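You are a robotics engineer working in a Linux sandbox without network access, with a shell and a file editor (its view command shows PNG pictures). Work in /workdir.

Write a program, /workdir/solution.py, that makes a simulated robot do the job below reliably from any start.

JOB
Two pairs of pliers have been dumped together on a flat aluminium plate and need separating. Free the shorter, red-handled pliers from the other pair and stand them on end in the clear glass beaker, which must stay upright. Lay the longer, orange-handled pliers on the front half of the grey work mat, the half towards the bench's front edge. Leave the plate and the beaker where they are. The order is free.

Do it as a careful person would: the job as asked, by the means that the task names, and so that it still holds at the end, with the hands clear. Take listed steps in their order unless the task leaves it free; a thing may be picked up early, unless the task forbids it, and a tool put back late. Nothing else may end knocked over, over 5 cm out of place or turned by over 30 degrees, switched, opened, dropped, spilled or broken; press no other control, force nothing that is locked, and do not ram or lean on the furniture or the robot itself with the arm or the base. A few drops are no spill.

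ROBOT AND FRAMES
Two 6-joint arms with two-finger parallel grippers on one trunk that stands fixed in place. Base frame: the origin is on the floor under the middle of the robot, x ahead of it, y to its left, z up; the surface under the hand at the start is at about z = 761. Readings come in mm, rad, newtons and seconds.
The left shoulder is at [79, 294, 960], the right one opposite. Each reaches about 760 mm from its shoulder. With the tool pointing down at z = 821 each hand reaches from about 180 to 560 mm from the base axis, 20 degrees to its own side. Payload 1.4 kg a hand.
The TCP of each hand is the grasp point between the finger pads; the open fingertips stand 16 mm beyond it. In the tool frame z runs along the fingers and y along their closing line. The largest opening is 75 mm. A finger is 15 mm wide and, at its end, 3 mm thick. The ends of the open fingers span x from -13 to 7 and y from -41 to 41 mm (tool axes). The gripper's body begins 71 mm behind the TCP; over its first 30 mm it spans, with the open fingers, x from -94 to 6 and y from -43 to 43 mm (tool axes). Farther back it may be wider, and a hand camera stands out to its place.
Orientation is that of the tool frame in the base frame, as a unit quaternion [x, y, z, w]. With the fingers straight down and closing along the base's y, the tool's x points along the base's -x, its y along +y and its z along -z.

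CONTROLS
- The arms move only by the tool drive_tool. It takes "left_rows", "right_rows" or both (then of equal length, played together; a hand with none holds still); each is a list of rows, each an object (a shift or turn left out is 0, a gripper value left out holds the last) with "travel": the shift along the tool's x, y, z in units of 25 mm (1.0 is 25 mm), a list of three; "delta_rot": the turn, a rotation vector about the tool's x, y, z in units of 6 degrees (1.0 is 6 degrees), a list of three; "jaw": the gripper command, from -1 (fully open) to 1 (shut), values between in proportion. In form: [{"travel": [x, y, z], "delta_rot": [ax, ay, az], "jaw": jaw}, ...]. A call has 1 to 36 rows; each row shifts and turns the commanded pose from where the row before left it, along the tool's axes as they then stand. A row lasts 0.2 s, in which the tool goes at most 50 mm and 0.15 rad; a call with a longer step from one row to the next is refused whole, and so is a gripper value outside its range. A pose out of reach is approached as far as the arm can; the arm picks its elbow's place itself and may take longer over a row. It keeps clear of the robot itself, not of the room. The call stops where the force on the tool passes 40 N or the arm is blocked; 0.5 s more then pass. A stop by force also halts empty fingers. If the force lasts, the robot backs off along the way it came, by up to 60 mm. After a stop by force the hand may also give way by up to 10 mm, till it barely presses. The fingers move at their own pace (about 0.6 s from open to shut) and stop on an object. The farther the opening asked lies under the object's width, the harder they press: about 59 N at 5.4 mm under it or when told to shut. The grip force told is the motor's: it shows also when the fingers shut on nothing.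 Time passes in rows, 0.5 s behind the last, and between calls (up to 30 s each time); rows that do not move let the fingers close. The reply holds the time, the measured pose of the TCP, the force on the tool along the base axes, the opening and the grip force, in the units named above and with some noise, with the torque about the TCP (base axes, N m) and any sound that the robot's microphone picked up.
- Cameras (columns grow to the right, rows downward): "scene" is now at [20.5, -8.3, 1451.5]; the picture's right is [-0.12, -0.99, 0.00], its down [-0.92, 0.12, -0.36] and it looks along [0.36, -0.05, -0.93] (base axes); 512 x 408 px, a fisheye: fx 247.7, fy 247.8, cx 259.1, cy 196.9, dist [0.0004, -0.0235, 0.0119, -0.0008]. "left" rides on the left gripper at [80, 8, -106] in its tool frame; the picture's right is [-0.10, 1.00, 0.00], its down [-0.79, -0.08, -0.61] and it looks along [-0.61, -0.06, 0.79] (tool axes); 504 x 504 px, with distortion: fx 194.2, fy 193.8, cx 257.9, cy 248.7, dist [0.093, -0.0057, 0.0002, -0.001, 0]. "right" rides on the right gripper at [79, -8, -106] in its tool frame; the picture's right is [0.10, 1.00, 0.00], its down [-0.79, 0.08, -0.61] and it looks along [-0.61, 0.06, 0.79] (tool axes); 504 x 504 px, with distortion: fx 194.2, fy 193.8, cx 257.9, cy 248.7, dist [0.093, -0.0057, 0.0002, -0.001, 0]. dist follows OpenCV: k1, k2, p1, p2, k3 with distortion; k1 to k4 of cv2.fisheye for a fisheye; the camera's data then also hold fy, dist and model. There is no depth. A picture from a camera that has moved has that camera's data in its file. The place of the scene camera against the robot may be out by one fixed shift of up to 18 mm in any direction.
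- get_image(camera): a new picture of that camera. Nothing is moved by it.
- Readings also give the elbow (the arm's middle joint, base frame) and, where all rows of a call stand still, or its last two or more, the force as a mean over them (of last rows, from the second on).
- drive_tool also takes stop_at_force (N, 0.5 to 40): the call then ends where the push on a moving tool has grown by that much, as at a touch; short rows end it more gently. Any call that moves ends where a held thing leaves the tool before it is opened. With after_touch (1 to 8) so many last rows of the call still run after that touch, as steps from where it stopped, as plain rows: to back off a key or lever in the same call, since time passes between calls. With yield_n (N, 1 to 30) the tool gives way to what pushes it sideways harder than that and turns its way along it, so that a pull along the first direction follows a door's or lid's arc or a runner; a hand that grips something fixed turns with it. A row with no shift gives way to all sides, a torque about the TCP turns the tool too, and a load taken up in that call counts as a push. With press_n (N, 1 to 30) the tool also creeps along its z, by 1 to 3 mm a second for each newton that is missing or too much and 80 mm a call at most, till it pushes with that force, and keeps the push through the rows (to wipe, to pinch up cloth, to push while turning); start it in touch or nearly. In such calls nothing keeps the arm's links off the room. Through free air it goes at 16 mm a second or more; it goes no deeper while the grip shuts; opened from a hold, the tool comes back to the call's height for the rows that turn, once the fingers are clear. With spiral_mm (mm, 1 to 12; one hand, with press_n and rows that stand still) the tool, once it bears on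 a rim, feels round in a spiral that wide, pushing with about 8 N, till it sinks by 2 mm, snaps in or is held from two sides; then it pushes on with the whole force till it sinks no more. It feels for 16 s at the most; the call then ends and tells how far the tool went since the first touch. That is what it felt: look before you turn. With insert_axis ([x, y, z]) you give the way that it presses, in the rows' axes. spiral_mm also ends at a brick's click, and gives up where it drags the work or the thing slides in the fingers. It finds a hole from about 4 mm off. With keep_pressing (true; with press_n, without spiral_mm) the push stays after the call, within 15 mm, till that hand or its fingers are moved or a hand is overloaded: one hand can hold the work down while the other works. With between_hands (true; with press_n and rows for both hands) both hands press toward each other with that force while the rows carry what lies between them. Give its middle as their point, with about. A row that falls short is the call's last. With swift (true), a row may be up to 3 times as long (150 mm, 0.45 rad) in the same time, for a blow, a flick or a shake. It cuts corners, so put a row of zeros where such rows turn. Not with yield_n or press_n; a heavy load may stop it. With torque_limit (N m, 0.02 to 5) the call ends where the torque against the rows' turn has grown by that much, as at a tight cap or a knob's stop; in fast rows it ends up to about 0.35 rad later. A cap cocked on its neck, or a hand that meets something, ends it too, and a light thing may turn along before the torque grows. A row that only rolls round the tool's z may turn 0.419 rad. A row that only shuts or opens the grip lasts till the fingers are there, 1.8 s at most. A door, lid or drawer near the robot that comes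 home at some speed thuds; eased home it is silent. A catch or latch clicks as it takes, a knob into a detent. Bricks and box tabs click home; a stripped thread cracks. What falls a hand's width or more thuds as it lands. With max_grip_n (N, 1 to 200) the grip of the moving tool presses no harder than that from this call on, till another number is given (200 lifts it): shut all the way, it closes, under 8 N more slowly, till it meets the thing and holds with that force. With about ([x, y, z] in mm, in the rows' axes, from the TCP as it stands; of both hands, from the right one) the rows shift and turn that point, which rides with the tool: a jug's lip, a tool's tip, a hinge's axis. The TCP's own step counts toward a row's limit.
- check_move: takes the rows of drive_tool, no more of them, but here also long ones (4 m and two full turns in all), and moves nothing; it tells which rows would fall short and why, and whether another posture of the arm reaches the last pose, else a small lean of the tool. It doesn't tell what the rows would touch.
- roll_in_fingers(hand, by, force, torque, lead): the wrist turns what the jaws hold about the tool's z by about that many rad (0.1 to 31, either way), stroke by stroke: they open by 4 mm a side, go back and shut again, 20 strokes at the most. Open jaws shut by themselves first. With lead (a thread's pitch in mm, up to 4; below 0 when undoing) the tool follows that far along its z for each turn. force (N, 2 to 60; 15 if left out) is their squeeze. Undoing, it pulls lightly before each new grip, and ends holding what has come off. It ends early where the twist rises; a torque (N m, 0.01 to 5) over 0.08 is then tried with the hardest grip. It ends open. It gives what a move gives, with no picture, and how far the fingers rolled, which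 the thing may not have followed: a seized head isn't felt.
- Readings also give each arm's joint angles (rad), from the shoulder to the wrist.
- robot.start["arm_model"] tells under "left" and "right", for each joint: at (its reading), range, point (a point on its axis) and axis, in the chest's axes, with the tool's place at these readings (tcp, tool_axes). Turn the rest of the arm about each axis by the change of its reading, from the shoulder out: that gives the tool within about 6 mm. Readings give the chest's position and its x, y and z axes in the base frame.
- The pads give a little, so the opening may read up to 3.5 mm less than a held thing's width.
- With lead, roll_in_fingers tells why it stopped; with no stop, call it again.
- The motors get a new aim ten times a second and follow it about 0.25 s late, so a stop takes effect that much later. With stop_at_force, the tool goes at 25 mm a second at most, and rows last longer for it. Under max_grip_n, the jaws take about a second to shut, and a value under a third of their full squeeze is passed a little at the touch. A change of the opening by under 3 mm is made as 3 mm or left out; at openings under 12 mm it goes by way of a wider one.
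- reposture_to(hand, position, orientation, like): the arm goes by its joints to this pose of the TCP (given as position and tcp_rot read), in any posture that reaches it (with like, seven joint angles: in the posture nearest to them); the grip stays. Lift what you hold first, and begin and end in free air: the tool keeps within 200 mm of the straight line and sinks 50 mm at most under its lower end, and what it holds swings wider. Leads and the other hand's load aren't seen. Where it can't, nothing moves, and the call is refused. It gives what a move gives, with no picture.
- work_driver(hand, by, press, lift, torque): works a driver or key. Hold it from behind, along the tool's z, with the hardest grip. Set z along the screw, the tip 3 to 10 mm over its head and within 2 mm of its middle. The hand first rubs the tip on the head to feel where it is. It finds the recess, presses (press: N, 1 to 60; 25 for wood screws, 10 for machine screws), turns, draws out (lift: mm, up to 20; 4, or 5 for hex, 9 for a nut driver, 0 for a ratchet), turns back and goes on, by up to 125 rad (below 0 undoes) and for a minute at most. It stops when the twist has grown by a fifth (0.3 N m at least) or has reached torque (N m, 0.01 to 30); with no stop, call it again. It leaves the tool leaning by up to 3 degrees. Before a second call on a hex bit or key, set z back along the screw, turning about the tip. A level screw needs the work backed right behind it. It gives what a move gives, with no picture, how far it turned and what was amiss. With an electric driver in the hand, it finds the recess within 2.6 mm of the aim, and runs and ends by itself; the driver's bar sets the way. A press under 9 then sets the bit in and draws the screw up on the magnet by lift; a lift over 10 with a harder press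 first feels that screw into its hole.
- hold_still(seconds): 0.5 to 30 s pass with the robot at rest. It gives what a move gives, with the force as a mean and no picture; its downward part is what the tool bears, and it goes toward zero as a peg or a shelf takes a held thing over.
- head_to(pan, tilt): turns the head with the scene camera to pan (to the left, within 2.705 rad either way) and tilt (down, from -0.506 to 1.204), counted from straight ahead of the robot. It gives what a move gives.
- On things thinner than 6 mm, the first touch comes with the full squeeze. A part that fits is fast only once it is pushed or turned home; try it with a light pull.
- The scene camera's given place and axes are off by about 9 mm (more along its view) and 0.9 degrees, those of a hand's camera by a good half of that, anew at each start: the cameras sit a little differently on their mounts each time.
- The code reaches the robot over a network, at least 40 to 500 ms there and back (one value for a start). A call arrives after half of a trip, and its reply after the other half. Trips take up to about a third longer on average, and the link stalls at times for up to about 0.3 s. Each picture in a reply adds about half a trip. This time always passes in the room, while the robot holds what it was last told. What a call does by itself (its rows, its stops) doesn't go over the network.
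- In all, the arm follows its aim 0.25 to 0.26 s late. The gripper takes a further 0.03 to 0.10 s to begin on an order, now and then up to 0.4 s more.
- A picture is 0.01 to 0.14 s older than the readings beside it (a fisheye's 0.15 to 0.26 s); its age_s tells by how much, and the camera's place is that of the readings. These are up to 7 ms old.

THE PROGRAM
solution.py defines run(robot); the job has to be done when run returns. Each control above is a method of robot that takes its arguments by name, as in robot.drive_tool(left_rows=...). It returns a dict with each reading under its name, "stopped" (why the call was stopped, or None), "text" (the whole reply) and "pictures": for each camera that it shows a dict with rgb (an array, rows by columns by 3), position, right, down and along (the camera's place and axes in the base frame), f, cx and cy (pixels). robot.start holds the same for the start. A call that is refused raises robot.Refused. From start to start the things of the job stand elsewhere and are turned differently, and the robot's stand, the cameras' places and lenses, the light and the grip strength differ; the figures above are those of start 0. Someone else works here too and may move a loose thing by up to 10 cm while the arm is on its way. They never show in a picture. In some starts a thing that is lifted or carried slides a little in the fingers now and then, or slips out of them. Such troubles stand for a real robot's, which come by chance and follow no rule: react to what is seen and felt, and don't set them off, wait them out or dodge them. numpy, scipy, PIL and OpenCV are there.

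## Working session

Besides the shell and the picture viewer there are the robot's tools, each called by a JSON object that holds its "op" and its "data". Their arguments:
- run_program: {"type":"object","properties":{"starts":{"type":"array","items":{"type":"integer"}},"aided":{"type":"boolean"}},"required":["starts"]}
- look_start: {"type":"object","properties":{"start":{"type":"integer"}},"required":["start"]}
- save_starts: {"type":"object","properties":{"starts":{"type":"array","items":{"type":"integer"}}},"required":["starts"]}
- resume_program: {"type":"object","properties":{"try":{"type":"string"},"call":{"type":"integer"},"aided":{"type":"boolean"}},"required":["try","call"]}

Start 0 reads:
time: 0.0
left_position: [348.7, 184.8, 957.9]
left_tcp_rot: [0.002, 1.0, -0.005, 0.003]
left_wrist_force: [0.1, 0.5, 0.6]
left_torque: [-0.01, -0.01, -0.02]
left_gripper_width: 74.9
left_gripper_force: 0.0
left_joint angles: [0.33, 0.3, 0.0, 1.566, 1.267, 1.562, 0.326]
left_elbow: [153.1, 268.0, 1212.1]
right_position: [258.4, -82.0, 1005.0]
right_tcp_rot: [-0.002, 1.0, -0.001, -0.004]
right_wrist_force: [0.8, 0.6, -0.5]
right_torque: [0.0, -0.01, -0.02]
right_gripper_width: 74.9
right_gripper_force: 0.0
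right_joint angles: [0.73, 0.218, 0.0, 1.485, 1.445, 1.566, 0.726]
right_elbow: [117.0, -249.2, 1218.0]
chest position: [-0.0, -0.0, 959.9]
chest axes: [[1.0, -0.0002, 0.0], [0.0002, 1.0, 0.0], [0.0, 0.0, 1.0]]
head pan, tilt: [-0.126, 1.201]
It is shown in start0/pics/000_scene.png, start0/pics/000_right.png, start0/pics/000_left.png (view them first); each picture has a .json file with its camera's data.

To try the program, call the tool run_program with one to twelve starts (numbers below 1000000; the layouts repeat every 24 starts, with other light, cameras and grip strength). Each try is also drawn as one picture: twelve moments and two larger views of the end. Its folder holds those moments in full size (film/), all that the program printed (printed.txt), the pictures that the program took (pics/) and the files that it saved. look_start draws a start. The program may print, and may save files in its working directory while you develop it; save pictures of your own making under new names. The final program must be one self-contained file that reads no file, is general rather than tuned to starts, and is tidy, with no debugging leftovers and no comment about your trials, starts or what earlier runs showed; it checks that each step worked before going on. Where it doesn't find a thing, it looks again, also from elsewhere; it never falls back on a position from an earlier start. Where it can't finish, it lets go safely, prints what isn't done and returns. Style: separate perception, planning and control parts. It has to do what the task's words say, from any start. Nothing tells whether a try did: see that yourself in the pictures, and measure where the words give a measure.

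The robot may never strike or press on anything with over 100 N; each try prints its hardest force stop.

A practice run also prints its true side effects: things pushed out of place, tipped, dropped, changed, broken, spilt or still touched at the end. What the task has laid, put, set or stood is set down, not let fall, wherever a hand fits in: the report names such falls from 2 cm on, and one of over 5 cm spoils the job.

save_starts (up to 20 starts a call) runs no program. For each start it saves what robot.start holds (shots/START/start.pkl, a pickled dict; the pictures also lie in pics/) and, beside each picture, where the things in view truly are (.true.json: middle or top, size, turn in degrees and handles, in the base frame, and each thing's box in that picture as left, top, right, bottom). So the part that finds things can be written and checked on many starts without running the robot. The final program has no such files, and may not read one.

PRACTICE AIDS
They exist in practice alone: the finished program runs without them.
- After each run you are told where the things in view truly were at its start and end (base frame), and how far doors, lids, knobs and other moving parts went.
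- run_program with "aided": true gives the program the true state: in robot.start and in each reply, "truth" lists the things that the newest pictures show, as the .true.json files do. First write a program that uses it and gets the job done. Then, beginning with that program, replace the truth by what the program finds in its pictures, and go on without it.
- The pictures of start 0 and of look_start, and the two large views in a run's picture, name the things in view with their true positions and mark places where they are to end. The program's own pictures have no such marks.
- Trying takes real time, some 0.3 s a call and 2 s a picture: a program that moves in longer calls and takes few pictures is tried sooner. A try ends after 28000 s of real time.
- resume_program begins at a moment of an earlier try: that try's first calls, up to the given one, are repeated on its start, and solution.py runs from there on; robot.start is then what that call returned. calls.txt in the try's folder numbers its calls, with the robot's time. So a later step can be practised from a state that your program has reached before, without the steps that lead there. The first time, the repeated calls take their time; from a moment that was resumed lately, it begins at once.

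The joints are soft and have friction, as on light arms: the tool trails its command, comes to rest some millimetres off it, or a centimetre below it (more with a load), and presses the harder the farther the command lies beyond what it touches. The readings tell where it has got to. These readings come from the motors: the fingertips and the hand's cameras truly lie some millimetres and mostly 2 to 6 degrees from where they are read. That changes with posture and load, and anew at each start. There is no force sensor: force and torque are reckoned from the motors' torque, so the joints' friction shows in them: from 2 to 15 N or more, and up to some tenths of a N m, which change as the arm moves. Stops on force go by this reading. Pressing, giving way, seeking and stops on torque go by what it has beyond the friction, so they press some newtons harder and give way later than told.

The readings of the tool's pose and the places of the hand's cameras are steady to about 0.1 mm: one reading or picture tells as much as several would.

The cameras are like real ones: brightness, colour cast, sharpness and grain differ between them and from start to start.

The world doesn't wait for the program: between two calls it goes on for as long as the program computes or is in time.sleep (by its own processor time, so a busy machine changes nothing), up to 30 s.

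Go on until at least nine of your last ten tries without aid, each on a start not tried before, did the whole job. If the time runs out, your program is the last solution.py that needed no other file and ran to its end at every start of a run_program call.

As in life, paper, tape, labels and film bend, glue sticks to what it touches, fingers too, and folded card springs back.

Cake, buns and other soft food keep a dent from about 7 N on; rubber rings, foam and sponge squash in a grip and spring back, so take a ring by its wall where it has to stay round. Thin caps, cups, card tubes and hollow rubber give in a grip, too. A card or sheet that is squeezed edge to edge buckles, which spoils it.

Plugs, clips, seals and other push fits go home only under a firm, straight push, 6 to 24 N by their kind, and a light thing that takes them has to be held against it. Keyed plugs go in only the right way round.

```bash
cd /workdir; ls -laR . | head -50; cat start0/pics/*.json; nproc; python3 -c "import numpy, scipy, cv2, PIL; print(numpy.__version__, scipy.__version__, cv2.__version__, PIL.__version__)"; python3 --version
```

```text
.:
total 16
drwxr-xr-x  4 agent agent 4096 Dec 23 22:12 .
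drwxr-xr-x 22 root  root  4096 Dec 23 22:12 ..
drwxr-xr-x  2 agent agent 4096 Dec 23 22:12 pics
drwxr-xr-x  3 agent agent 4096 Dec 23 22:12 start0

./pics:
total 8
drwxr-xr-x 2 agent agent 4096 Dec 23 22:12 .
drwxr-xr-x 4 agent agent 4096 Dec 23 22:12 ..

./start0:
total 12
drwxr-xr-x 3 agent agent 4096 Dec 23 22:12 .
drwxr-xr-x 4 agent agent 4096 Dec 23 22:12 ..
drwxr-xr-x 2 agent agent 4096 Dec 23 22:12 pics

./start0/pics:
total 1024
drwxr-xr-x 2 agent agent   4096 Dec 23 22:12 .
drwxr-xr-x 3 agent agent   4096 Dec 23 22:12 ..
-rw-r--r-- 1 agent agent    274 Jan  1  1970 000_left.json
-rw-r--r-- 1 agent agent 341534 Jan  1  1970 000_left.png
-rw-r--r-- 1 agent agent    271 Jan  1  1970 000_right.json
-rw-r--r-- 1 agent agent 406370 Jan  1  1970 000_right.png
-rw-r--r-- 1 agent agent    269 Jan  1  1970 000_scene.json
-rw-r--r-- 1 agent agent 272546 Jan  1  1970 000_scene.png
{"position": [267.6, 194.0, 1064.1], "right": [0.0999, 0.9949, -0.009], "down": [0.7826, -0.0729, 0.6183], "along": [0.6146, -0.0689, -0.7859], "f": 194.2, "cx": 257.9, "cy": 248.7, "fy": 193.8, "dist": [0.093, -0.0057, 0.0002, -0.001, 0], "model": "radial", "age_s": 0.044}{"position": [179.4, -89.9, 1112.1], "right": [-0.1009, 0.9949, 0.0004], "down": [0.7916, 0.08, 0.6057], "along": [0.6025, 0.0614, -0.7957], "f": 194.2, "cx": 257.9, "cy": 248.7, "fy": 193.8, "dist": [0.093, -0.0057, 0.0002, -0.001, 0], "model": "radial", "age_s": 0.043}{"position": [20.5, -8.3, 1451.5], "right": [-0.125, -0.9922, 0.0], "down": [-0.9247, 0.1165, -0.3624], "along": [0.3595, -0.0453, -0.932], "f": 247.7, "cx": 259.1, "cy": 196.9, "fy": 247.8, "dist": [0.0004, -0.0235, 0.0119, -0.0008], "model": "fisheye", "age_s": 0.22}2
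2.3.5 1.16.1 4.12.0 12.3.0
Python 3.13.15
```

View /workdir/start0/pics/000_scene.png

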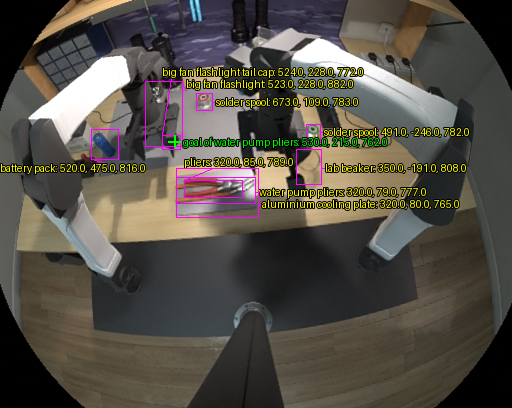

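View /workdir/start0/pics/000_right.png

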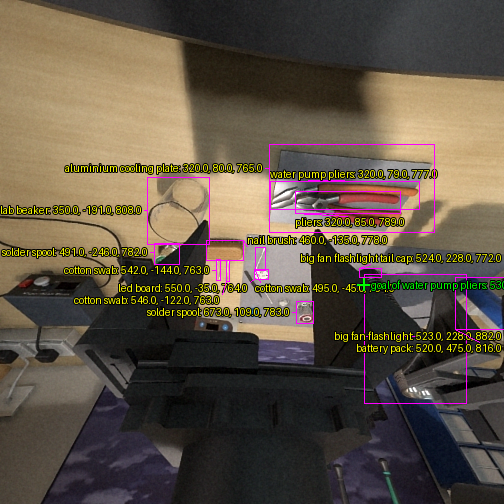

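View /workdir/start0/pics/000_left.png

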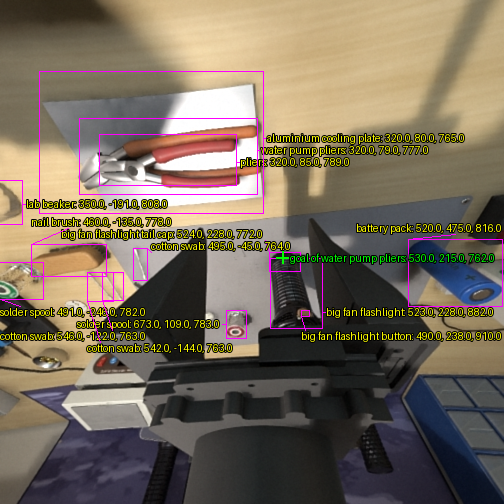

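{"op": "save_starts", "data": {"starts": [0,1,2,3,4,5,6,7,8,9,10,11]}}

```text
shots/0: start.pkl, pics/000_scene.true.json, pics/000_right.true.json, pics/000_left.true.json
shots/1: start.pkl, pics/000_scene.true.json, pics/000_right.true.json, pics/000_left.true.json
shots/2: start.pkl, pics/000_scene.true.json, pics/000_right.true.json, pics/000_left.true.json
shots/3: start.pkl, pics/000_scene.true.json, pics/000_right.true.json, pics/000_left.true.json
shots/4: start.pkl, pics/000_scene.true.json, pics/000_right.true.json, pics/000_left.true.json
shots/5: start.pkl, pics/000_scene.true.json, pics/000_right.true.json, pics/000_left.true.json
shots/6: start.pkl, pics/000_scene.true.json, pics/000_right.true.json, pics/000_left.true.json
shots/7: start.pkl, pics/000_scene.true.json, pics/000_right.true.json, pics/000_left.true.json
shots/8: start.pkl, pics/000_scene.true.json, pics/000_right.true.json, pics/000_left.true.json
shots/9: start.pkl, pics/000_scene.true.json, pics/000_right.true.json, pics/000_left.true.json
shots/10: start.pkl, pics/000_scene.true.json, pics/000_right.true.json, pics/000_left.true.json
shots/11: start.pkl, pics/000_scene.true.json, pics/000_right.true.json, pics/000_left.true.json
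```

{"op": "look_start", "data": {"start": 1}}

```text
time: 0.0
left_position: [311.4, 112.8, 957.8]
left_tcp_rot: [0.002, 1.0, 0.001, -0.006]
left_wrist_force: [0.4, 0.7, -0.5]
left_torque: [-0.02, -0.02, -0.02]
left_gripper_width: 75.0
left_gripper_force: 0.0
left_joint angles: [0.564, 0.311, 0.0, 1.555, 1.286, 1.566, 0.559]
left_elbow: [145.0, 245.9, 1211.2]
right_position: [353.7, -173.8, 957.9]
right_tcp_rot: [-0.001, 1.0, 0.004, 0.001]
right_wrist_force: [-0.1, 0.5, -0.5]
right_torque: [-0.01, -0.01, -0.01]
right_gripper_width: 75.0
right_gripper_force: 0.0
right_joint angles: [0.354, 0.339, 0.0, 1.515, 1.285, 1.564, 0.353]
right_elbow: [161.0, -263.1, 1209.1]
chest position: [-0.1, -0.0, 960.0]
chest axes: [[1.0, -0.0002, 0.0], [0.0002, 1.0, 0.0], [0.0, 0.0, 1.0]]
head pan, tilt: [0.173, 1.124]
pictures: runs/002_start1/pics/000_scene.png, runs/002_start1/pics/000_right.png, runs/002_start1/pics/000_left.png
```

```bash
cd /workdir; ls -R shots/0; python3 -c "
import json,pickle
for c in ['scene','left','right']:
    d=json.load(open(f'shots/0/pics/000_{c}.true.json'))
    print(c)
    if isinstance(d,list):
        for t in d: print('  ',t)
    else: print(d)
s=pickle.load(open('shots/0/start.pkl','rb'))
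for k,v in s.items():
    if k=='pictures':
        for c,p in v.items(): print(c,{a:(b if a!='rgb' else b.shape) for a,b in p.items()})
    else: print(k,repr(v))
"
```

```text
shots/0:
pics
start.pkl

shots/0/pics:
000_left.json
000_left.png
000_left.true.json
000_right.json
000_right.png
000_right.true.json
000_scene.json
000_scene.png
000_scene.true.json
scene
{'time_s': 0.0, 'things': [{'name': 'pliers', 'centre': [320.0, 85.0, 789.0], 'size': [173.0, 40.0, 16.0], 'yaw': -91.0, 'tilt': 8, 'foot_top_z': [776.0, 802.0], 'handles': [[329.0, 125.0, 789.0]], 'box': [184, 180, 242, 197]}, {'name': 'water pump pliers', 'centre': [320.0, 79.0, 777.0], 'size': [243.0, 58.0, 17.0], 'yaw': -90.0, 'tilt': 1, 'foot_top_z': [767.0, 786.0], 'handles': [[320.0, 135.0, 776.0]], 'box': [176, 177, 255, 203]}, {'name': 'grey work mat', 'top': [530.0, 215.0, 762.0], 'size': [540.0, 190.0], 'yaw': -90.0}, {'name': 'big fan flashlight button', 'centre': [490.0, 238.0, 910.0], 'moves': 'slides', 'axis': [0.96, -0.29, 0.0], 'now': -0.0, 'shut_open': [0.0, 1.0]}, {'name': 'big fan flashlight', 'centre': [523.0, 228.0, 882.0], 'size': [90.0, 91.0, 230.0], 'yaw': 73.0, 'tilt': 180, 'foot_top_z': [767.0, 997.0], 'box': [145, 81, 182, 146]}, {'name': 'aluminium cooling plate', 'centre': [320.0, 80.0, 765.0], 'size': [240.0, 130.0, 8.0], 'yaw': -90.0, 'tilt': 0, 'foot_top_z': [761.0, 769.0], 'box': [176, 168, 258, 217]}, {'name': 'lab beaker', 'centre': [350.0, -191.0, 808.0], 'size': [75.0, 71.0, 95.0], 'yaw': -6.0, 'tilt': 0, 'foot_top_z': [761.0, 856.0], 'box': [296, 149, 321, 184]}, {'name': 'big fan flashlight tail cap', 'centre': [524.0, 228.0, 772.0], 'size': [57.0, 57.0, 21.0], 'yaw': 73.0, 'tilt': 180, 'foot_top_z': [762.0, 783.0], 'box': [162, 135, 180, 149]}, {'name': 'nail brush', 'centre':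 [460.0, -135.0, 778.0], 'size': [95.0, 36.0, 34.0], 'yaw': -85.0, 'tilt': 0, 'foot_top_z': [761.0, 795.0]}, {'name': 'cotton swab', 'centre': [495.0, -45.0, 764.0], 'size': [76.0, 5.0, 5.0], 'yaw': -10.0, 'tilt': 0, 'foot_top_z': [762.0, 767.0]}, {'name': 'battery pack', 'centre': [520.0, 475.0, 816.0], 'size': [42.0, 42.0, 108.0], 'yaw': 60.0, 'tilt': 0, 'foot_top_z': [762.0, 870.0], 'box': [91, 129, 118, 159]}, {'name': 'led board', 'centre': [550.0, -35.0, 764.0], 'size': [38.0, 38.0, 3.0], 'yaw': -90.0, 'tilt': 0, 'foot_top_z': [762.0, 765.0]}, {'name': 'solder spool', 'centre': [491.0, -246.0, 782.0], 'size': [46.0, 41.0, 43.0], 'yaw': -60.0, 'tilt': 0, 'foot_top_z': [761.0, 804.0], 'box': [306, 124, 320, 142]}, {'name': 'solder spool', 'centre': [673.0, 109.0, 783.0], 'size': [46.0, 41.0, 43.0], 'yaw': -113.0, 'tilt': 0, 'foot_top_z': [762.0, 805.0], 'box': [196, 93, 212, 110]}, {'name': 'cotton swab', 'centre': [546.0, -122.0, 763.0], 'size': [76.0, 5.0, 5.0], 'yaw': -3.0, 'tilt': 0, 'foot_top_z': [761.0, 765.0]}, {'name': 'cotton swab', 'centre': [542.0, -144.0, 763.0], 'size': [76.0, 5.0, 5.0], 'yaw': 4.0, 'tilt': 0, 'foot_top_z': [761.0, 765.0]}]}
left
{'time_s': 0.0, 'things': [{'name': 'pliers', 'centre': [320.0, 85.0, 789.0], 'size': [173.0, 40.0, 16.0], 'yaw': -91.0, 'tilt': 8, 'foot_top_z': [776.0, 802.0], 'handles': [[329.0, 125.0, 789.0]], 'box': [99, 134, 236, 185]}, {'name': 'water pump pliers', 'centre': [320.0, 79.0, 777.0], 'size': [243.0, 58.0, 17.0], 'yaw': -90.0, 'tilt': 1, 'foot_top_z': [767.0, 786.0], 'handles': [[320.0, 135.0, 776.0]], 'box': [79, 118, 257, 194]}, {'name': 'grey work mat', 'top': [530.0, 215.0, 762.0], 'size': [540.0, 190.0], 'yaw': -90.0}, {'name': 'big fan flashlight button', 'centre': [490.0, 238.0, 910.0], 'moves': 'slides',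 'axis': [0.96, -0.29, 0.0], 'now': -0.0, 'shut_open': [0.0, 1.0], 'box': [301, 310, 309, 316]}, {'name': 'big fan flashlight', 'centre': [523.0, 228.0, 882.0], 'size': [90.0, 91.0, 230.0], 'yaw': 73.0, 'tilt': 180, 'foot_top_z': [767.0, 997.0], 'box': [270, 258, 322, 328]}, {'name': 'aluminium cooling plate', 'centre': [320.0, 80.0, 765.0], 'size': [240.0, 130.0, 8.0], 'yaw': -90.0, 'tilt': 0, 'foot_top_z': [761.0, 769.0], 'box': [39, 71, 263, 213]}, {'name': 'lab beaker', 'centre': [350.0, -191.0, 808.0], 'size': [75.0, 71.0, 95.0], 'yaw': -6.0, 'tilt': 0, 'foot_top_z': [761.0, 856.0], 'box': [-3, 180, 22, 224]}, {'name': 'big fan flashlight tail cap', 'centre': [524.0, 228.0, 772.0], 'size': [57.0, 57.0, 21.0], 'yaw': 73.0, 'tilt': 180, 'foot_top_z': [762.0, 783.0], 'box': [269, 252, 300, 271]}, {'name': 'nail brush', 'centre': [460.0, -135.0, 778.0], 'size': [95.0, 36.0, 34.0], 'yaw': -85.0, 'tilt': 0, 'foot_top_z': [761.0, 795.0], 'box': [31, 244, 106, 276]}, {'name': 'cotton swab', 'centre': [495.0, -45.0, 764.0], 'size': [76.0, 5.0, 5.0], 'yaw': -10.0, 'tilt': 0, 'foot_top_z': [762.0, 767.0], 'box': [133, 248, 147, 280]}, {'name': 'battery pack', 'centre': [520.0, 475.0, 816.0], 'size': [42.0, 42.0, 108.0], 'yaw': 60.0, 'tilt': 0, 'foot_top_z': [762.0, 870.0], 'box': [408, 239, 502, 306]}, {'name': 'led board', 'centre': [550.0, -35.0, 764.0], 'size': [38.0, 38.0, 3.0], 'yaw': -90.0, 'tilt': 0, 'foot_top_z': [762.0, 765.0]}, {'name': 'solder spool', 'centre': [491.0, -246.0, 782.0], 'size': [46.0, 41.0, 43.0], 'yaw': -60.0, 'tilt': 0, 'foot_top_z': [761.0, 804.0], 'box': [-2, 262, 43, 299]}, {'name': 'solder spool', 'centre': [673.0, 109.0, 783.0], 'size': [46.0, 41.0, 43.0], 'yaw': -113.0, 'tilt': 0, 'foot_top_z': [762.0, 805.0], 'box': [226, 310, 246, 338]}, {'name':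 'cotton swab', 'centre': [546.0, -122.0, 763.0], 'size': [76.0, 5.0, 5.0], 'yaw': -3.0, 'tilt': 0, 'foot_top_z': [761.0, 765.0], 'box': [102, 272, 123, 300]}, {'name': 'cotton swab', 'centre': [542.0, -144.0, 763.0], 'size': [76.0, 5.0, 5.0], 'yaw': 4.0, 'tilt': 0, 'foot_top_z': [761.0, 765.0], 'box': [87, 272, 113, 301]}]}
right
{'time_s': 0.0, 'things': [{'name': 'pliers', 'centre': [320.0, 85.0, 789.0], 'size': [173.0, 40.0, 16.0], 'yaw': -91.0, 'tilt': 8, 'foot_top_z': [776.0, 802.0], 'handles': [[329.0, 125.0, 789.0]], 'box': [295, 191, 400, 213]}, {'name': 'water pump pliers', 'centre': [320.0, 79.0, 777.0], 'size': [243.0, 58.0, 17.0], 'yaw': -90.0, 'tilt': 1, 'foot_top_z': [767.0, 786.0], 'handles': [[320.0, 135.0, 776.0]], 'box': [270, 181, 419, 209]}, {'name': 'grey work mat', 'top': [530.0, 215.0, 762.0], 'size': [540.0, 190.0], 'yaw': -90.0}, {'name': 'big fan flashlight button', 'centre': [490.0, 238.0, 910.0], 'moves': 'slides', 'axis': [0.96, -0.29, 0.0], 'now': -0.0, 'shut_open': [0.0, 1.0]}, {'name': 'big fan flashlight', 'centre': [523.0, 228.0, 882.0], 'size': [90.0, 91.0, 230.0], 'yaw': 73.0, 'tilt': 180, 'foot_top_z': [767.0, 997.0], 'box': [364, 274, 466, 403]}, {'name': 'aluminium cooling plate', 'centre': [320.0, 80.0, 765.0], 'size': [240.0, 130.0, 8.0], 'yaw': -90.0, 'tilt': 0, 'foot_top_z': [761.0, 769.0], 'box': [269, 144, 434, 232]}, {'name': 'lab beaker', 'centre': [350.0, -191.0, 808.0], 'size': [75.0, 71.0, 95.0], 'yaw': -6.0, 'tilt': 0, 'foot_top_z': [761.0, 856.0], 'box': [147, 177, 209, 244]}, {'name': 'big fan flashlight tail cap', 'centre': [524.0, 228.0, 772.0], 'size': [57.0, 57.0, 21.0], 'yaw': 73.0, 'tilt': 180, 'foot_top_z': [762.0, 783.0], 'box': [359, 268, 381, 277]}, {'name': 'nail brush', 'centre': [460.0, -135.0, 778.0], 'size':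 [95.0, 36.0, 34.0], 'yaw': -85.0, 'tilt': 0, 'foot_top_z': [761.0, 795.0], 'box': [206, 240, 243, 260]}, {'name': 'cotton swab', 'centre': [495.0, -45.0, 764.0], 'size': [76.0, 5.0, 5.0], 'yaw': -10.0, 'tilt': 0, 'foot_top_z': [762.0, 767.0], 'box': [255, 247, 265, 270]}, {'name': 'battery pack', 'centre': [520.0, 475.0, 816.0], 'size': [42.0, 42.0, 108.0], 'yaw': 60.0, 'tilt': 0, 'foot_top_z': [762.0, 870.0], 'box': [455, 277, 504, 329]}, {'name': 'led board', 'centre': [550.0, -35.0, 764.0], 'size': [38.0, 38.0, 3.0], 'yaw': -90.0, 'tilt': 0, 'foot_top_z': [762.0, 765.0], 'box': [254, 269, 268, 279]}, {'name': 'solder spool', 'centre': [491.0, -246.0, 782.0], 'size': [46.0, 41.0, 43.0], 'yaw': -60.0, 'tilt': 0, 'foot_top_z': [761.0, 804.0], 'box': [154, 243, 179, 264]}, {'name': 'solder spool', 'centre': [673.0, 109.0, 783.0], 'size': [46.0, 41.0, 43.0], 'yaw': -113.0, 'tilt': 0, 'foot_top_z': [762.0, 805.0], 'box': [296, 301, 313, 323]}, {'name': 'cotton swab', 'centre': [546.0, -122.0, 763.0], 'size': [76.0, 5.0, 5.0], 'yaw': -3.0, 'tilt': 0, 'foot_top_z': [761.0, 765.0], 'box': [226, 260, 229, 281]}, {'name': 'cotton swab', 'centre': [542.0, -144.0, 763.0], 'size': [76.0, 5.0, 5.0], 'yaw': 4.0, 'tilt': 0, 'foot_top_z': [761.0, 765.0], 'box': [216, 259, 220, 280]}]}
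stopped None
text 'time: 0.0\nleft_position: [348.7, 184.8, 957.9]\nleft_tcp_rot: [0.002, 1.0, -0.005, 0.003]\nleft_wrist_force: [0.1, 0.5, 0.6]\nleft_torque: [-0.01, -0.01, -0.02]\nleft_gripper_width: 74.9\nleft_gripper_force: 0.0\nleft_joint angles: [0.33, 0.3, 0.0, 1.566, 1.267, 1.562, 0.326]\nleft_elbow: [153.1, 268.0, 1212.1]\nright_position: [258.4, -82.0, 1005.0]\nright_tcp_rot: [-0.002, 1.0, -0.001, -0.004]\nright_wrist_force: [0.8, 0.6, -0.5]\nright_torque: [0.0, -0.01, -0.02]\nright_gripper_width: 74.9\nright_gripper_force: 0.0\nright_joint angles: [0.73, 0.218, 0.0, 1.485, 1.445, 1.566, 0.726]\nright_elbow: [117.0, -249.2, 1218.0]\nchest position: [-0.0, -0.0, 959.9]\nchest axes: [[1.0, -0.0002, 0.0], [0.0002, 1.0, 0.0], [0.0, 0.0, 1.0]]\nhead pan, tilt: [-0.126, 1.201]'
time 0.0
left_position [348.7, 184.8, 957.9]
left_tcp_rot [0.002, 1.0, -0.005, 0.003]
left_wrist_force [0.1, 0.5, 0.6]
left_torque [-0.01, -0.01, -0.02]
left_gripper_width 74.9
left_gripper_force 0.0
left_joint angles [0.33, 0.3, 0.0, 1.566, 1.267, 1.562, 0.326]
left_elbow [153.1, 268.0, 1212.1]
right_position [258.4, -82.0, 1005.0]
right_tcp_rot [-0.002, 1.0, -0.001, -0.004]
right_wrist_force [0.8, 0.6, -0.5]
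right_torque [0.0, -0.01, -0.02]
right_gripper_width 74.9
right_gripper_force 0.0
right_joint angles [0.73, 0.218, 0.0, 1.485, 1.445, 1.566, 0.726]
right_elbow [117.0, -249.2, 1218.0]
chest position [-0.0, -0.0, 959.9]
chest axes [[1.0, -0.0002, 0.0], [0.0002, 1.0, 0.0], [0.0, 0.0, 1.0]]
head pan, tilt [-0.126, 1.201]
scene {'position': array([  20.5,   -8.3, 1451.5]), 'right': array([-0.125 , -0.9922,  0.    ]), 'down': array([-0.9247,  0.1165, -0.3624]), 'along': array([ 0.3595, -0.0453, -0.932 ]), 'f': 247.7, 'cx': 259.1, 'cy': 196.9, 'fy': 247.8, 'dist': array([ 0.0004, -0.0235,  0.0119, -0.0008]), 'model': 'fisheye', 'age_s': 0.22, 'rgb': (408, 512, 3)}
right {'position': array([ 179.4,  -89.9, 1112.1]), 'right': array([-1.009e-01,  9.949e-01,  4.000e-04]), 'down': array([0.7916, 0.08  , 0.6057]), 'along': array([ 0.6025,  0.0614, -0.7957]), 'f': 194.2, 'cx': 257.9, 'cy': 248.7, 'fy': 193.8, 'dist': array([ 0.093 , -0.0057,  0.0002, -0.001 ,  0.    ]), 'model': 'radial', 'age_s': 0.043, 'rgb': (504, 504, 3)}
left {'position': array([ 267.6,  194. , 1064.1]), 'right': array([ 0.0999,  0.9949, -0.009 ]), 'down': array([ 0.7826, -0.0729,  0.6183]), 'along': array([ 0.6146, -0.0689, -0.7859]), 'f': 194.2, 'cx': 257.9, 'cy': 248.7, 'fy': 193.8, 'dist': array([ 0.093 , -0.0057,  0.0002, -0.001 ,  0.    ]), 'model': 'radial', 'age_s': 0.044, 'rgb': (504, 504, 3)}
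arm_model {'left': {'at': [0.32934, 0.30037, 0.0, 1.56486, 1.26781, 1.56259, 0.32673], 'range': [[-2.58309, 3.01942], [-1.53589, 2.05949], [0.0, 0.0], [0.03491, 3.05433], [-1.53589, 1.53589], [0.03491, 3.10669], [-2.05949, 2.05949]], 'point': [[60.0, 300.0, -40.9], [78.9, 293.5, 0.0], [78.9, 293.5, 0.0], [152.8, 268.3, 252.2], [391.2, 186.8, 238.5], [429.1, 173.9, 164.8], [392.0, 186.3, 129.2]], 'axis': [[0.0, 0.0, -1.0], [0.3234, 0.9463, 0.0], [0.0, 0.0, 0.0], [0.3234, 0.9463, 0.0], [0.3234, 0.9463, 0.0], [0.9462, -0.3234, 0.0085], [-0.0054, 0.0105, 0.9999]], 'slides': [False, False, False, False, False, False, False], 'tcp': [348.7, 185.0, -2.0], 'tool_axes': [[-1.0, 0.0025, -0.0054], [0.0026, 0.9999, -0.0105], [0.0054, -0.0105, -0.9999]]}, 'right': {'at': [0.7299, 0.21764, 0.0, 1.48562, 1.44566, 1.56539, 0.72658], 'range': [[-2.58309, 3.01942], [-1.53589, 2.05949], [0.0, 0.0], [0.03491, 3.05433], [-1.53589, 1.53589], [0.03491, 3.10669], [-2.05949, 2.05949]], 'point': [[60.0, -300.0, -40.9], [74.9, -286.6, 0.0], [74.9, -286.6, 0.0], [117.4, -248.6, 257.8], [304.3, -81.4, 284.9], [333.3, -55.4, 210.6], [303.5, -81.8, 175.6]], 'axis': [[0.0, 0.0, 1.0], [-0.6668, 0.7452, 0.0], [0.0, 0.0, 0.0], [-0.6668, 0.7452, 0.0], [-0.6668, 0.7452, 0.0], [-0.7452, -0.6668, 0.0075], [-0.0092, -0.0009, -1.0]], 'slides': [False, False, False, False, False, False, False], 'tcp': [258.3, -82.1, 45.0], 'tool_axes': [[-1.0, -0.0033, 0.0092], [-0.0033, 1.0, -0.0009], [-0.0092, -0.0009, -1.0]]}}
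```

{"op": "save_starts", "data": {"starts": [12,13,14,15,16,17,18,19,20,21,22,23]}}

```text
shots/12: start.pkl, pics/000_scene.true.json, pics/000_right.true.json, pics/000_left.true.json
shots/13: start.pkl, pics/000_scene.true.json, pics/000_right.true.json, pics/000_left.true.json
shots/14: start.pkl, pics/000_scene.true.json, pics/000_right.true.json, pics/000_left.true.json
shots/15: start.pkl, pics/000_scene.true.json, pics/000_right.true.json, pics/000_left.true.json
shots/16: start.pkl, pics/000_scene.true.json, pics/000_right.true.json, pics/000_left.true.json
shots/17: start.pkl, pics/000_scene.true.json, pics/000_right.true.json, pics/000_left.true.json
shots/18: start.pkl, pics/000_scene.true.json, pics/000_right.true.json, pics/000_left.true.json
shots/19: start.pkl, pics/000_scene.true.json, pics/000_right.true.json, pics/000_left.true.json
shots/20: start.pkl, pics/000_scene.true.json, pics/000_right.true.json, pics/000_left.true.json
shots/21: start.pkl, pics/000_scene.true.json, pics/000_right.true.json, pics/000_left.true.json
shots/22: start.pkl, pics/000_scene.true.json, pics/000_right.true.json, pics/000_left.true.json
shots/23: start.pkl, pics/000_scene.true.json, pics/000_right.true.json, pics/000_left.true.json
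```

```bash
cd /workdir; mkdir -p dev; cat > dev/common.py <<'E'
import json,pickle,numpy as np
def things(s):
    out={}
    for c in ['scene','left','right']:
        d=json.load(open(f'/workdir/shots/{s}/pics/000_{c}.true.json'))
        for t in d['things']:
            key=(t['name'],tuple(t.get('centre',t.get('top'))))
            out.setdefault(key,t)
    return list(out.values())
def start(s): return pickle.load(open(f'/workdir/shots/{s}/start.pkl','rb'))
E
cd dev; python3 -c "
from common import *
for s in range(24):
    st=start(s)
    print('==',s,st['left_position'],st['right_position'],st['head pan, tilt'],st['chest position'])
    for n in ['pliers','water pump pliers','aluminium cooling plate','lab beaker','grey work mat']:
        for t in things(s):
            if t['name']==n: print('   ',n[:10],t.get('centre',t.get('top')),t['size'],t['yaw'],t.get('tilt'),t.get('foot_top_z'),t.get('handles'))
"
python3 -c "
from PIL import Image
for k in range(2):
    im=Image.new('RGB',(512*4,408*3))
    for i in range(12):
        im.paste(Image.open(f'../shots/{k*12+i}/pics/000_scene.png'),((i%4)*512,(i//4)*408))
    im.save(f'scenes{k}.png')
"
```

```text
== 0 [348.7, 184.8, 957.9] [258.4, -82.0, 1005.0] [-0.126, 1.201] [-0.0, -0.0, 959.9]
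    pliers [320.0, 85.0, 789.0] [173.0, 40.0, 16.0] -91.0 8 [776.0, 802.0] [[329.0, 125.0, 789.0]]
    water pump [320.0, 79.0, 777.0] [243.0, 58.0, 17.0] -90.0 1 [767.0, 786.0] [[320.0, 135.0, 776.0]]
    aluminium  [320.0, 80.0, 765.0] [240.0, 130.0, 8.0] -90.0 0 [761.0, 769.0] None
    lab beaker [350.0, -191.0, 808.0] [75.0, 71.0, 95.0] -6.0 0 [761.0, 856.0] None
    grey work  [530.0, 215.0, 762.0] [540.0, 190.0] -90.0 None None None
== 1 [311.4, 112.8, 957.8] [353.7, -173.8, 957.9] [0.173, 1.124] [-0.1, -0.0, 960.0]
    pliers [420.0, 35.0, 789.0] [173.0, 40.0, 16.0] -91.0 8 [776.0, 802.0] [[429.0, 75.0, 789.0]]
    water pump [420.0, 29.0, 777.0] [243.0, 58.0, 17.0] -90.0 1 [767.0, 786.0] [[420.0, 85.0, 776.0]]
    aluminium  [420.0, 30.0, 765.0] [240.0, 130.0, 8.0] -90.0 0 [761.0, 769.0] None
    lab beaker [321.0, -175.0, 808.0] [75.0, 71.0, 95.0] 106.0 0 [761.0, 856.0] None
    grey work  [630.0, 165.0, 762.0] [540.0, 190.0] -90.0 None None None
== 2 [344.9, 192.3, 957.7] [321.5, -85.5, 958.5] [0.367, 0.958] [0.0, 0.2, 960.0]
    pliers [320.0, 135.0, 789.0] [173.0, 40.0, 16.0] -91.0 8 [776.0, 802.0] [[329.0, 175.0, 789.0]]
    water pump [320.0, 129.0, 777.0] [243.0, 58.0, 17.0] -90.0 1 [767.0, 786.0] [[320.0, 185.0, 776.0]]
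    aluminium  [320.0, 130.0, 765.0] [240.0, 130.0, 8.0] -90.0 0 [761.0, 769.0] None
    lab beaker [382.0, -228.0, 808.0] [75.0, 71.0, 95.0] 64.0 0 [761.0, 856.0] None
    grey work  [530.0, 265.0, 762.0] [540.0, 190.0] -90.0 None None None
== 3 [341.0, 199.7, 957.5] [267.9, -53.8, 993.8] [0.106, 0.677] [0.0, -0.0, 960.1]
    pliers [320.0, 135.0, 789.0] [173.0, 40.0, 16.0] -91.0 8 [776.0, 802.0] [[329.0, 175.0, 789.0]]
    water pump [320.0, 129.0, 777.0] [243.0, 58.0, 17.0] -90.0 1 [767.0, 786.0] [[320.0, 185.0, 776.0]]
    aluminium  [320.0, 130.0, 765.0] [240.0, 130.0, 8.0] -90.0 0 [761.0, 769.0] None
    lab beaker [317.0, -147.0, 808.0] [75.0, 71.0, 95.0] 155.0 0 [761.0, 856.0] None
    grey work  [530.0, 265.0, 762.0] [540.0, 190.0] -90.0 None None None
== 4 [260.2, 78.0, 1018.4] [308.7, -123.6, 957.8] [0.565, 0.848] [-0.1, 0.0, 960.1]
    pliers [370.0, 35.0, 789.0] [173.0, 40.0, 16.0] -91.0 8 [776.0, 802.0] [[379.0, 75.0, 789.0]]
    water pump [370.0, 29.0, 777.0] [243.0, 58.0, 17.0] -90.0 1 [767.0, 786.0] [[370.0, 85.0, 776.0]]
    aluminium  [370.0, 30.0, 765.0] [240.0, 130.0, 8.0] -90.0 0 [761.0, 769.0] None
    lab beaker [412.0, -256.0, 808.0] [75.0, 71.0, 95.0] -101.0 0 [761.0, 856.0] None
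    grey work  [580.0, 165.0, 762.0] [540.0, 190.0] -90.0 None None None
== 5 [348.5, 187.4, 958.2] [309.5, -123.0, 958.2] [0.564, 1.201] [0.0, -0.1, 960.1]
    pliers [370.0, 85.0, 789.0] [173.0, 40.0, 16.0] -91.0 8 [776.0, 802.0] [[379.0, 125.0, 789.0]]
    water pump [370.0, 79.0, 777.0] [243.0, 58.0, 17.0] -90.0 1 [767.0, 786.0] [[370.0, 135.0, 776.0]]
    aluminium  [370.0, 80.0, 765.0] [240.0, 130.0, 8.0] -90.0 0 [761.0, 769.0] None
    lab beaker [337.0, -137.0, 808.0] [75.0, 71.0, 95.0] 69.0 0 [761.0, 856.0] None
    grey work  [580.0, 215.0, 762.0] [540.0, 190.0] -90.0 None None None
== 6 [366.7, 225.2, 958.1] [250.9, -100.7, 1008.8] [0.11, 1.201] [-0.0, 0.2, 960.0]
    pliers [370.0, 85.0, 789.0] [173.0, 40.0, 16.0] -91.0 8 [776.0, 802.0] [[379.0, 125.0, 789.0]]
    water pump [370.0, 79.0, 777.0] [243.0, 58.0, 17.0] -90.0 1 [767.0, 786.0] [[370.0, 135.0, 776.0]]
    aluminium  [370.0, 80.0, 765.0] [240.0, 130.0, 8.0] -90.0 0 [761.0, 769.0] None
    lab beaker [294.0, -126.0, 808.0] [75.0, 71.0, 95.0] -137.0 0 [761.0, 856.0] None
    grey work  [580.0, 215.0, 762.0] [540.0, 190.0] -90.0 None None None
== 7 [320.7, 92.9, 958.7] [309.3, -123.5, 958.3] [-0.012, 1.201] [-0.0, 0.2, 960.0]
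    pliers [320.0, 35.0, 789.0] [173.0, 40.0, 16.0] -91.0 8 [776.0, 802.0] [[329.0, 75.0, 789.0]]
    water pump [320.0, 29.0, 777.0] [243.0, 58.0, 17.0] -90.0 1 [767.0, 786.0] [[320.0, 85.0, 776.0]]
    aluminium  [320.0, 30.0, 765.0] [240.0, 130.0, 8.0] -90.0 0 [761.0, 769.0] None
    lab beaker [270.0, -193.0, 808.0] [75.0, 71.0, 95.0] -42.0 0 [761.0, 856.0] None
    grey work  [530.0, 165.0, 762.0] [540.0, 190.0] -90.0 None None None
== 8 [319.9, 92.4, 959.1] [308.9, -126.5, 958.3] [0.393, 1.201] [0.1, 0.1, 960.0]
    pliers [370.0, 35.0, 789.0] [173.0, 40.0, 16.0] -91.0 8 [776.0, 802.0] [[379.0, 75.0, 789.0]]
    water pump [370.0, 29.0, 777.0] [243.0, 58.0, 17.0] -90.0 1 [767.0, 786.0] [[370.0, 85.0, 776.0]]
    aluminium  [370.0, 30.0, 765.0] [240.0, 130.0, 8.0] -90.0 0 [761.0, 769.0] None
    lab beaker [382.0, -208.0, 808.0] [75.0, 71.0, 95.0] 113.0 0 [761.0, 856.0] None
    grey work  [580.0, 165.0, 762.0] [540.0, 190.0] -90.0 None None None
== 9 [305.9, 248.6, 957.9] [266.4, -61.1, 1003.3] [-0.265, 0.78] [-0.1, 0.2, 960.2]
    pliers [370.0, 135.0, 789.0] [173.0, 40.0, 16.0] -91.0 8 [776.0, 802.0] [[379.0, 175.0, 789.0]]
    water pump [370.0, 129.0, 777.0] [243.0, 58.0, 17.0] -90.0 1 [767.0, 786.0] [[370.0, 185.0, 776.0]]
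    aluminium  [370.0, 130.0, 765.0] [240.0, 130.0, 8.0] -90.0 0 [761.0, 769.0] None
    lab beaker [304.0, -118.0, 808.0] [75.0, 71.0, 95.0] -64.0 0 [761.0, 856.0] None
    grey work  [580.0, 265.0, 762.0] [540.0, 190.0] -90.0 None None None
== 10 [306.8, 126.3, 958.0] [304.1, -129.7, 957.8] [0.417, 0.805] [0.1, 0.1, 960.0]
    pliers [370.0, 85.0, 789.0] [173.0, 40.0, 16.0] -91.0 8 [776.0, 802.0] [[379.0, 125.0, 789.0]]
    water pump [370.0, 79.0, 777.0] [243.0, 58.0, 17.0] -90.0 1 [767.0, 786.0] [[370.0, 135.0, 776.0]]
    aluminium  [370.0, 80.0, 765.0] [240.0, 130.0, 8.0] -90.0 0 [761.0, 769.0] None
    lab beaker [399.0, -256.0, 808.0] [75.0, 71.0, 95.0] -70.0 0 [761.0, 856.0] None
    grey work  [580.0, 215.0, 762.0] [540.0, 190.0] -90.0 None None None
== 11 [348.1, 185.2, 958.3] [259.8, -79.2, 1009.9] [0.59, 0.716] [0.0, 0.1, 960.1]
    pliers [420.0, 135.0, 789.0] [173.0, 40.0, 16.0] -91.0 8 [776.0, 802.0] [[429.0, 175.0, 789.0]]
    water pump [420.0, 129.0, 777.0] [243.0, 58.0, 17.0] -90.0 1 [767.0, 786.0] [[420.0, 185.0, 776.0]]
    aluminium  [420.0, 130.0, 765.0] [240.0, 130.0, 8.0] -90.0 0 [761.0, 769.0] None
    lab beaker [447.0, -96.0, 808.0] [75.0, 71.0, 95.0] -114.0 0 [761.0, 856.0] None
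    grey work  [630.0, 265.0, 762.0] [540.0, 190.0] -90.0 None None None
== 12 [302.1, 141.3, 958.2] [315.0, -108.4, 992.5] [-0.225, 1.201] [0.1, 0.0, 960.1]
    pliers [420.0, 85.0, 789.0] [173.0, 40.0, 16.0] -91.0 8 [776.0, 802.0] [[429.0, 125.0, 789.0]]
    water pump [420.0, 79.0, 777.0] [243.0, 58.0, 17.0] -90.0 1 [767.0, 786.0] [[420.0, 135.0, 776.0]]
    aluminium  [420.0, 80.0, 765.0] [240.0, 130.0, 8.0] -90.0 0 [761.0, 769.0] None
    lab beaker [327.0, -240.0, 808.0] [75.0, 71.0, 95.0] 119.0 0 [761.0, 856.0] None
    grey work  [630.0, 215.0, 762.0] [540.0, 190.0] -90.0 None None None
== 13 [351.9, 180.1, 958.6] [313.4, -112.1, 984.9] [0.258, 1.201] [0.0, 0.0, 960.1]
    pliers [370.0, 85.0, 789.0] [173.0, 40.0, 16.0] -91.0 8 [776.0, 802.0] [[379.0, 125.0, 789.0]]
    water pump [370.0, 79.0, 777.0] [243.0, 58.0, 17.0] -90.0 1 [767.0, 786.0] [[370.0, 135.0, 776.0]]
    aluminium  [370.0, 80.0, 765.0] [240.0, 130.0, 8.0] -90.0 0 [761.0, 769.0] None
    lab beaker [356.0, -254.0, 808.0] [75.0, 71.0, 95.0] 32.0 0 [761.0, 856.0] None
    grey work  [580.0, 215.0, 762.0] [540.0, 190.0] -90.0 None None None
== 14 [288.9, 167.2, 1027.8] [314.3, -112.3, 980.3] [0.614, 0.84] [-0.1, -0.0, 960.1]
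    pliers [320.0, 85.0, 789.0] [173.0, 40.0, 16.0] -91.0 8 [776.0, 802.0] [[329.0, 125.0, 789.0]]
    water pump [320.0, 79.0, 777.0] [243.0, 58.0, 17.0] -90.0 1 [767.0, 786.0] [[320.0, 135.0, 776.0]]
    aluminium  [320.0, 80.0, 765.0] [240.0, 130.0, 8.0] -90.0 0 [761.0, 769.0] None
    lab beaker [350.0, -167.0, 808.0] [75.0, 71.0, 95.0] -152.0 0 [761.0, 856.0] None
    grey work  [530.0, 215.0, 762.0] [540.0, 190.0] -90.0 None None None
== 15 [317.8, 100.2, 958.9] [303.8, -138.9, 958.2] [-0.333, 1.201] [-0.2, -0.1, 960.0]
    pliers [370.0, 35.0, 789.0] [173.0, 40.0, 16.0] -91.0 8 [776.0, 802.0] [[379.0, 75.0, 789.0]]
    water pump [370.0, 29.0, 777.0] [243.0, 58.0, 17.0] -90.0 1 [767.0, 786.0] [[370.0, 85.0, 776.0]]
    aluminium  [370.0, 30.0, 765.0] [240.0, 130.0, 8.0] -90.0 0 [761.0, 769.0] None
    lab beaker [355.0, -290.0, 808.0] [75.0, 71.0, 95.0] -176.0 0 [761.0, 856.0] None
    grey work  [580.0, 165.0, 762.0] [540.0, 190.0] -90.0 None None None
== 16 [299.4, 149.0, 984.0] [301.6, -141.1, 958.2] [-0.367, 1.201] [0.0, -0.1, 960.0]
    pliers [420.0, 35.0, 789.0] [173.0, 40.0, 16.0] -91.0 8 [776.0, 802.0] [[429.0, 75.0, 789.0]]
    water pump [420.0, 29.0, 777.0] [243.0, 58.0, 17.0] -90.0 1 [767.0, 786.0] [[420.0, 85.0, 776.0]]
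    aluminium  [420.0, 30.0, 765.0] [240.0, 130.0, 8.0] -90.0 0 [761.0, 769.0] None
    lab beaker [444.0, -164.0, 808.0] [75.0, 71.0, 95.0] -94.0 0 [761.0, 856.0] None
    grey work  [630.0, 165.0, 762.0] [540.0, 190.0] -90.0 None None None
== 17 [287.6, 169.7, 1017.4] [259.7, -79.9, 1016.7] [0.456, 0.979] [0.1, 0.0, 960.1]
    pliers [370.0, 135.0, 789.0] [173.0, 40.0, 16.0] -91.0 8 [776.0, 802.0] [[379.0, 175.0, 789.0]]
    water pump [370.0, 129.0, 777.0] [243.0, 58.0, 17.0] -90.0 1 [767.0, 786.0] [[370.0, 185.0, 776.0]]
    aluminium  [370.0, 130.0, 765.0] [240.0, 130.0, 8.0] -90.0 0 [761.0, 769.0] None
    lab beaker [347.0, -266.0, 808.0] [75.0, 71.0, 95.0] -26.0 0 [761.0, 856.0] None
    grey work  [580.0, 265.0, 762.0] [540.0, 190.0] -90.0 None None None
== 18 [333.6, 209.8, 986.5] [312.0, -117.0, 958.3] [0.056, 1.04] [0.1, -0.0, 959.9]
    pliers [370.0, 85.0, 789.0] [173.0, 40.0, 16.0] -91.0 8 [776.0, 802.0] [[379.0, 125.0, 789.0]]
    water pump [370.0, 79.0, 777.0] [243.0, 58.0, 17.0] -90.0 1 [767.0, 786.0] [[370.0, 135.0, 776.0]]
    aluminium  [370.0, 80.0, 765.0] [240.0, 130.0, 8.0] -90.0 0 [761.0, 769.0] None
    lab beaker [336.0, -187.0, 808.0] [75.0, 71.0, 95.0] 27.0 0 [761.0, 856.0] None
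    grey work  [580.0, 215.0, 762.0] [540.0, 190.0] -90.0 None None None
== 19 [307.9, 245.5, 1022.1] [319.4, -97.0, 959.0] [-0.365, 0.857] [-0.1, -0.1, 960.0]
    pliers [320.0, 135.0, 789.0] [173.0, 40.0, 16.0] -91.0 8 [776.0, 802.0] [[329.0, 175.0, 789.0]]
    water pump [320.0, 129.0, 777.0] [243.0, 58.0, 17.0] -90.0 1 [767.0, 786.0] [[320.0, 185.0, 776.0]]
    aluminium  [320.0, 130.0, 765.0] [240.0, 130.0, 8.0] -90.0 0 [761.0, 769.0] None
    lab beaker [291.0, -136.0, 808.0] [75.0, 71.0, 95.0] 101.0 0 [761.0, 856.0] None
    grey work  [530.0, 265.0, 762.0] [540.0, 190.0] -90.0 None None None
== 20 [301.9, 144.7, 1003.4] [337.3, -202.5, 984.4] [0.309, 1.201] [-0.0, -0.1, 960.0]
    pliers [370.0, 35.0, 789.0] [173.0, 40.0, 16.0] -91.0 8 [776.0, 802.0] [[379.0, 75.0, 789.0]]
    water pump [370.0, 29.0, 777.0] [243.0, 58.0, 17.0] -90.0 1 [767.0, 786.0] [[370.0, 85.0, 776.0]]
    aluminium  [370.0, 30.0, 765.0] [240.0, 130.0, 8.0] -90.0 0 [761.0, 769.0] None
    lab beaker [290.0, -191.0, 808.0] [75.0, 71.0, 95.0] 118.0 0 [761.0, 856.0] None
    grey work  [580.0, 165.0, 762.0] [540.0, 190.0] -90.0 None None None
== 21 [304.2, 137.5, 958.0] [314.6, -107.3, 958.3] [0.414, 0.712] [-0.0, -0.0, 960.1]
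    pliers [370.0, 85.0, 789.0] [173.0, 40.0, 16.0] -91.0 8 [776.0, 802.0] [[379.0, 125.0, 789.0]]
    water pump [370.0, 79.0, 777.0] [243.0, 58.0, 17.0] -90.0 1 [767.0, 786.0] [[370.0, 135.0, 776.0]]
    aluminium  [370.0, 80.0, 765.0] [240.0, 130.0, 8.0] -90.0 0 [761.0, 769.0] None
    lab beaker [407.0, -188.0, 808.0] [75.0, 71.0, 95.0] 86.0 0 [761.0, 856.0] None
    grey work  [580.0, 215.0, 762.0] [540.0, 190.0] -90.0 None None None
== 22 [314.1, 108.8, 958.3] [302.4, -141.1, 958.0] [0.211, 1.166] [-0.1, 0.0, 960.0]
    pliers [420.0, 35.0, 789.0] [173.0, 40.0, 16.0] -91.0 8 [776.0, 802.0] [[429.0, 75.0, 789.0]]
    water pump [420.0, 29.0, 777.0] [243.0, 58.0, 17.0] -90.0 1 [767.0, 786.0] [[420.0, 85.0, 776.0]]
    aluminium  [420.0, 30.0, 765.0] [240.0, 130.0, 8.0] -90.0 0 [761.0, 769.0] None
    lab beaker [331.0, -209.0, 808.0] [75.0, 71.0, 95.0] 9.0 0 [761.0, 856.0] None
    grey work  [630.0, 165.0, 762.0] [540.0, 190.0] -90.0 None None None
== 23 [312.3, 113.1, 958.6] [313.4, -113.1, 958.1] [-0.52, 0.848] [0.2, 0.1, 959.9]
    pliers [420.0, 35.0, 789.0] [173.0, 40.0, 16.0] -91.0 8 [776.0, 802.0] [[429.0, 75.0, 789.0]]
    water pump [420.0, 29.0, 777.0] [243.0, 58.0, 17.0] -90.0 1 [767.0, 786.0] [[420.0, 85.0, 776.0]]
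    aluminium  [420.0, 30.0, 765.0] [240.0, 130.0, 8.0] -90.0 0 [761.0, 769.0] None
    lab beaker [396.0, -164.0, 808.0] [75.0, 71.0, 95.0] -118.0 0 [761.0, 856.0] None
    grey work  [630.0, 165.0, 762.0] [540.0, 190.0] -90.0 None None None
```

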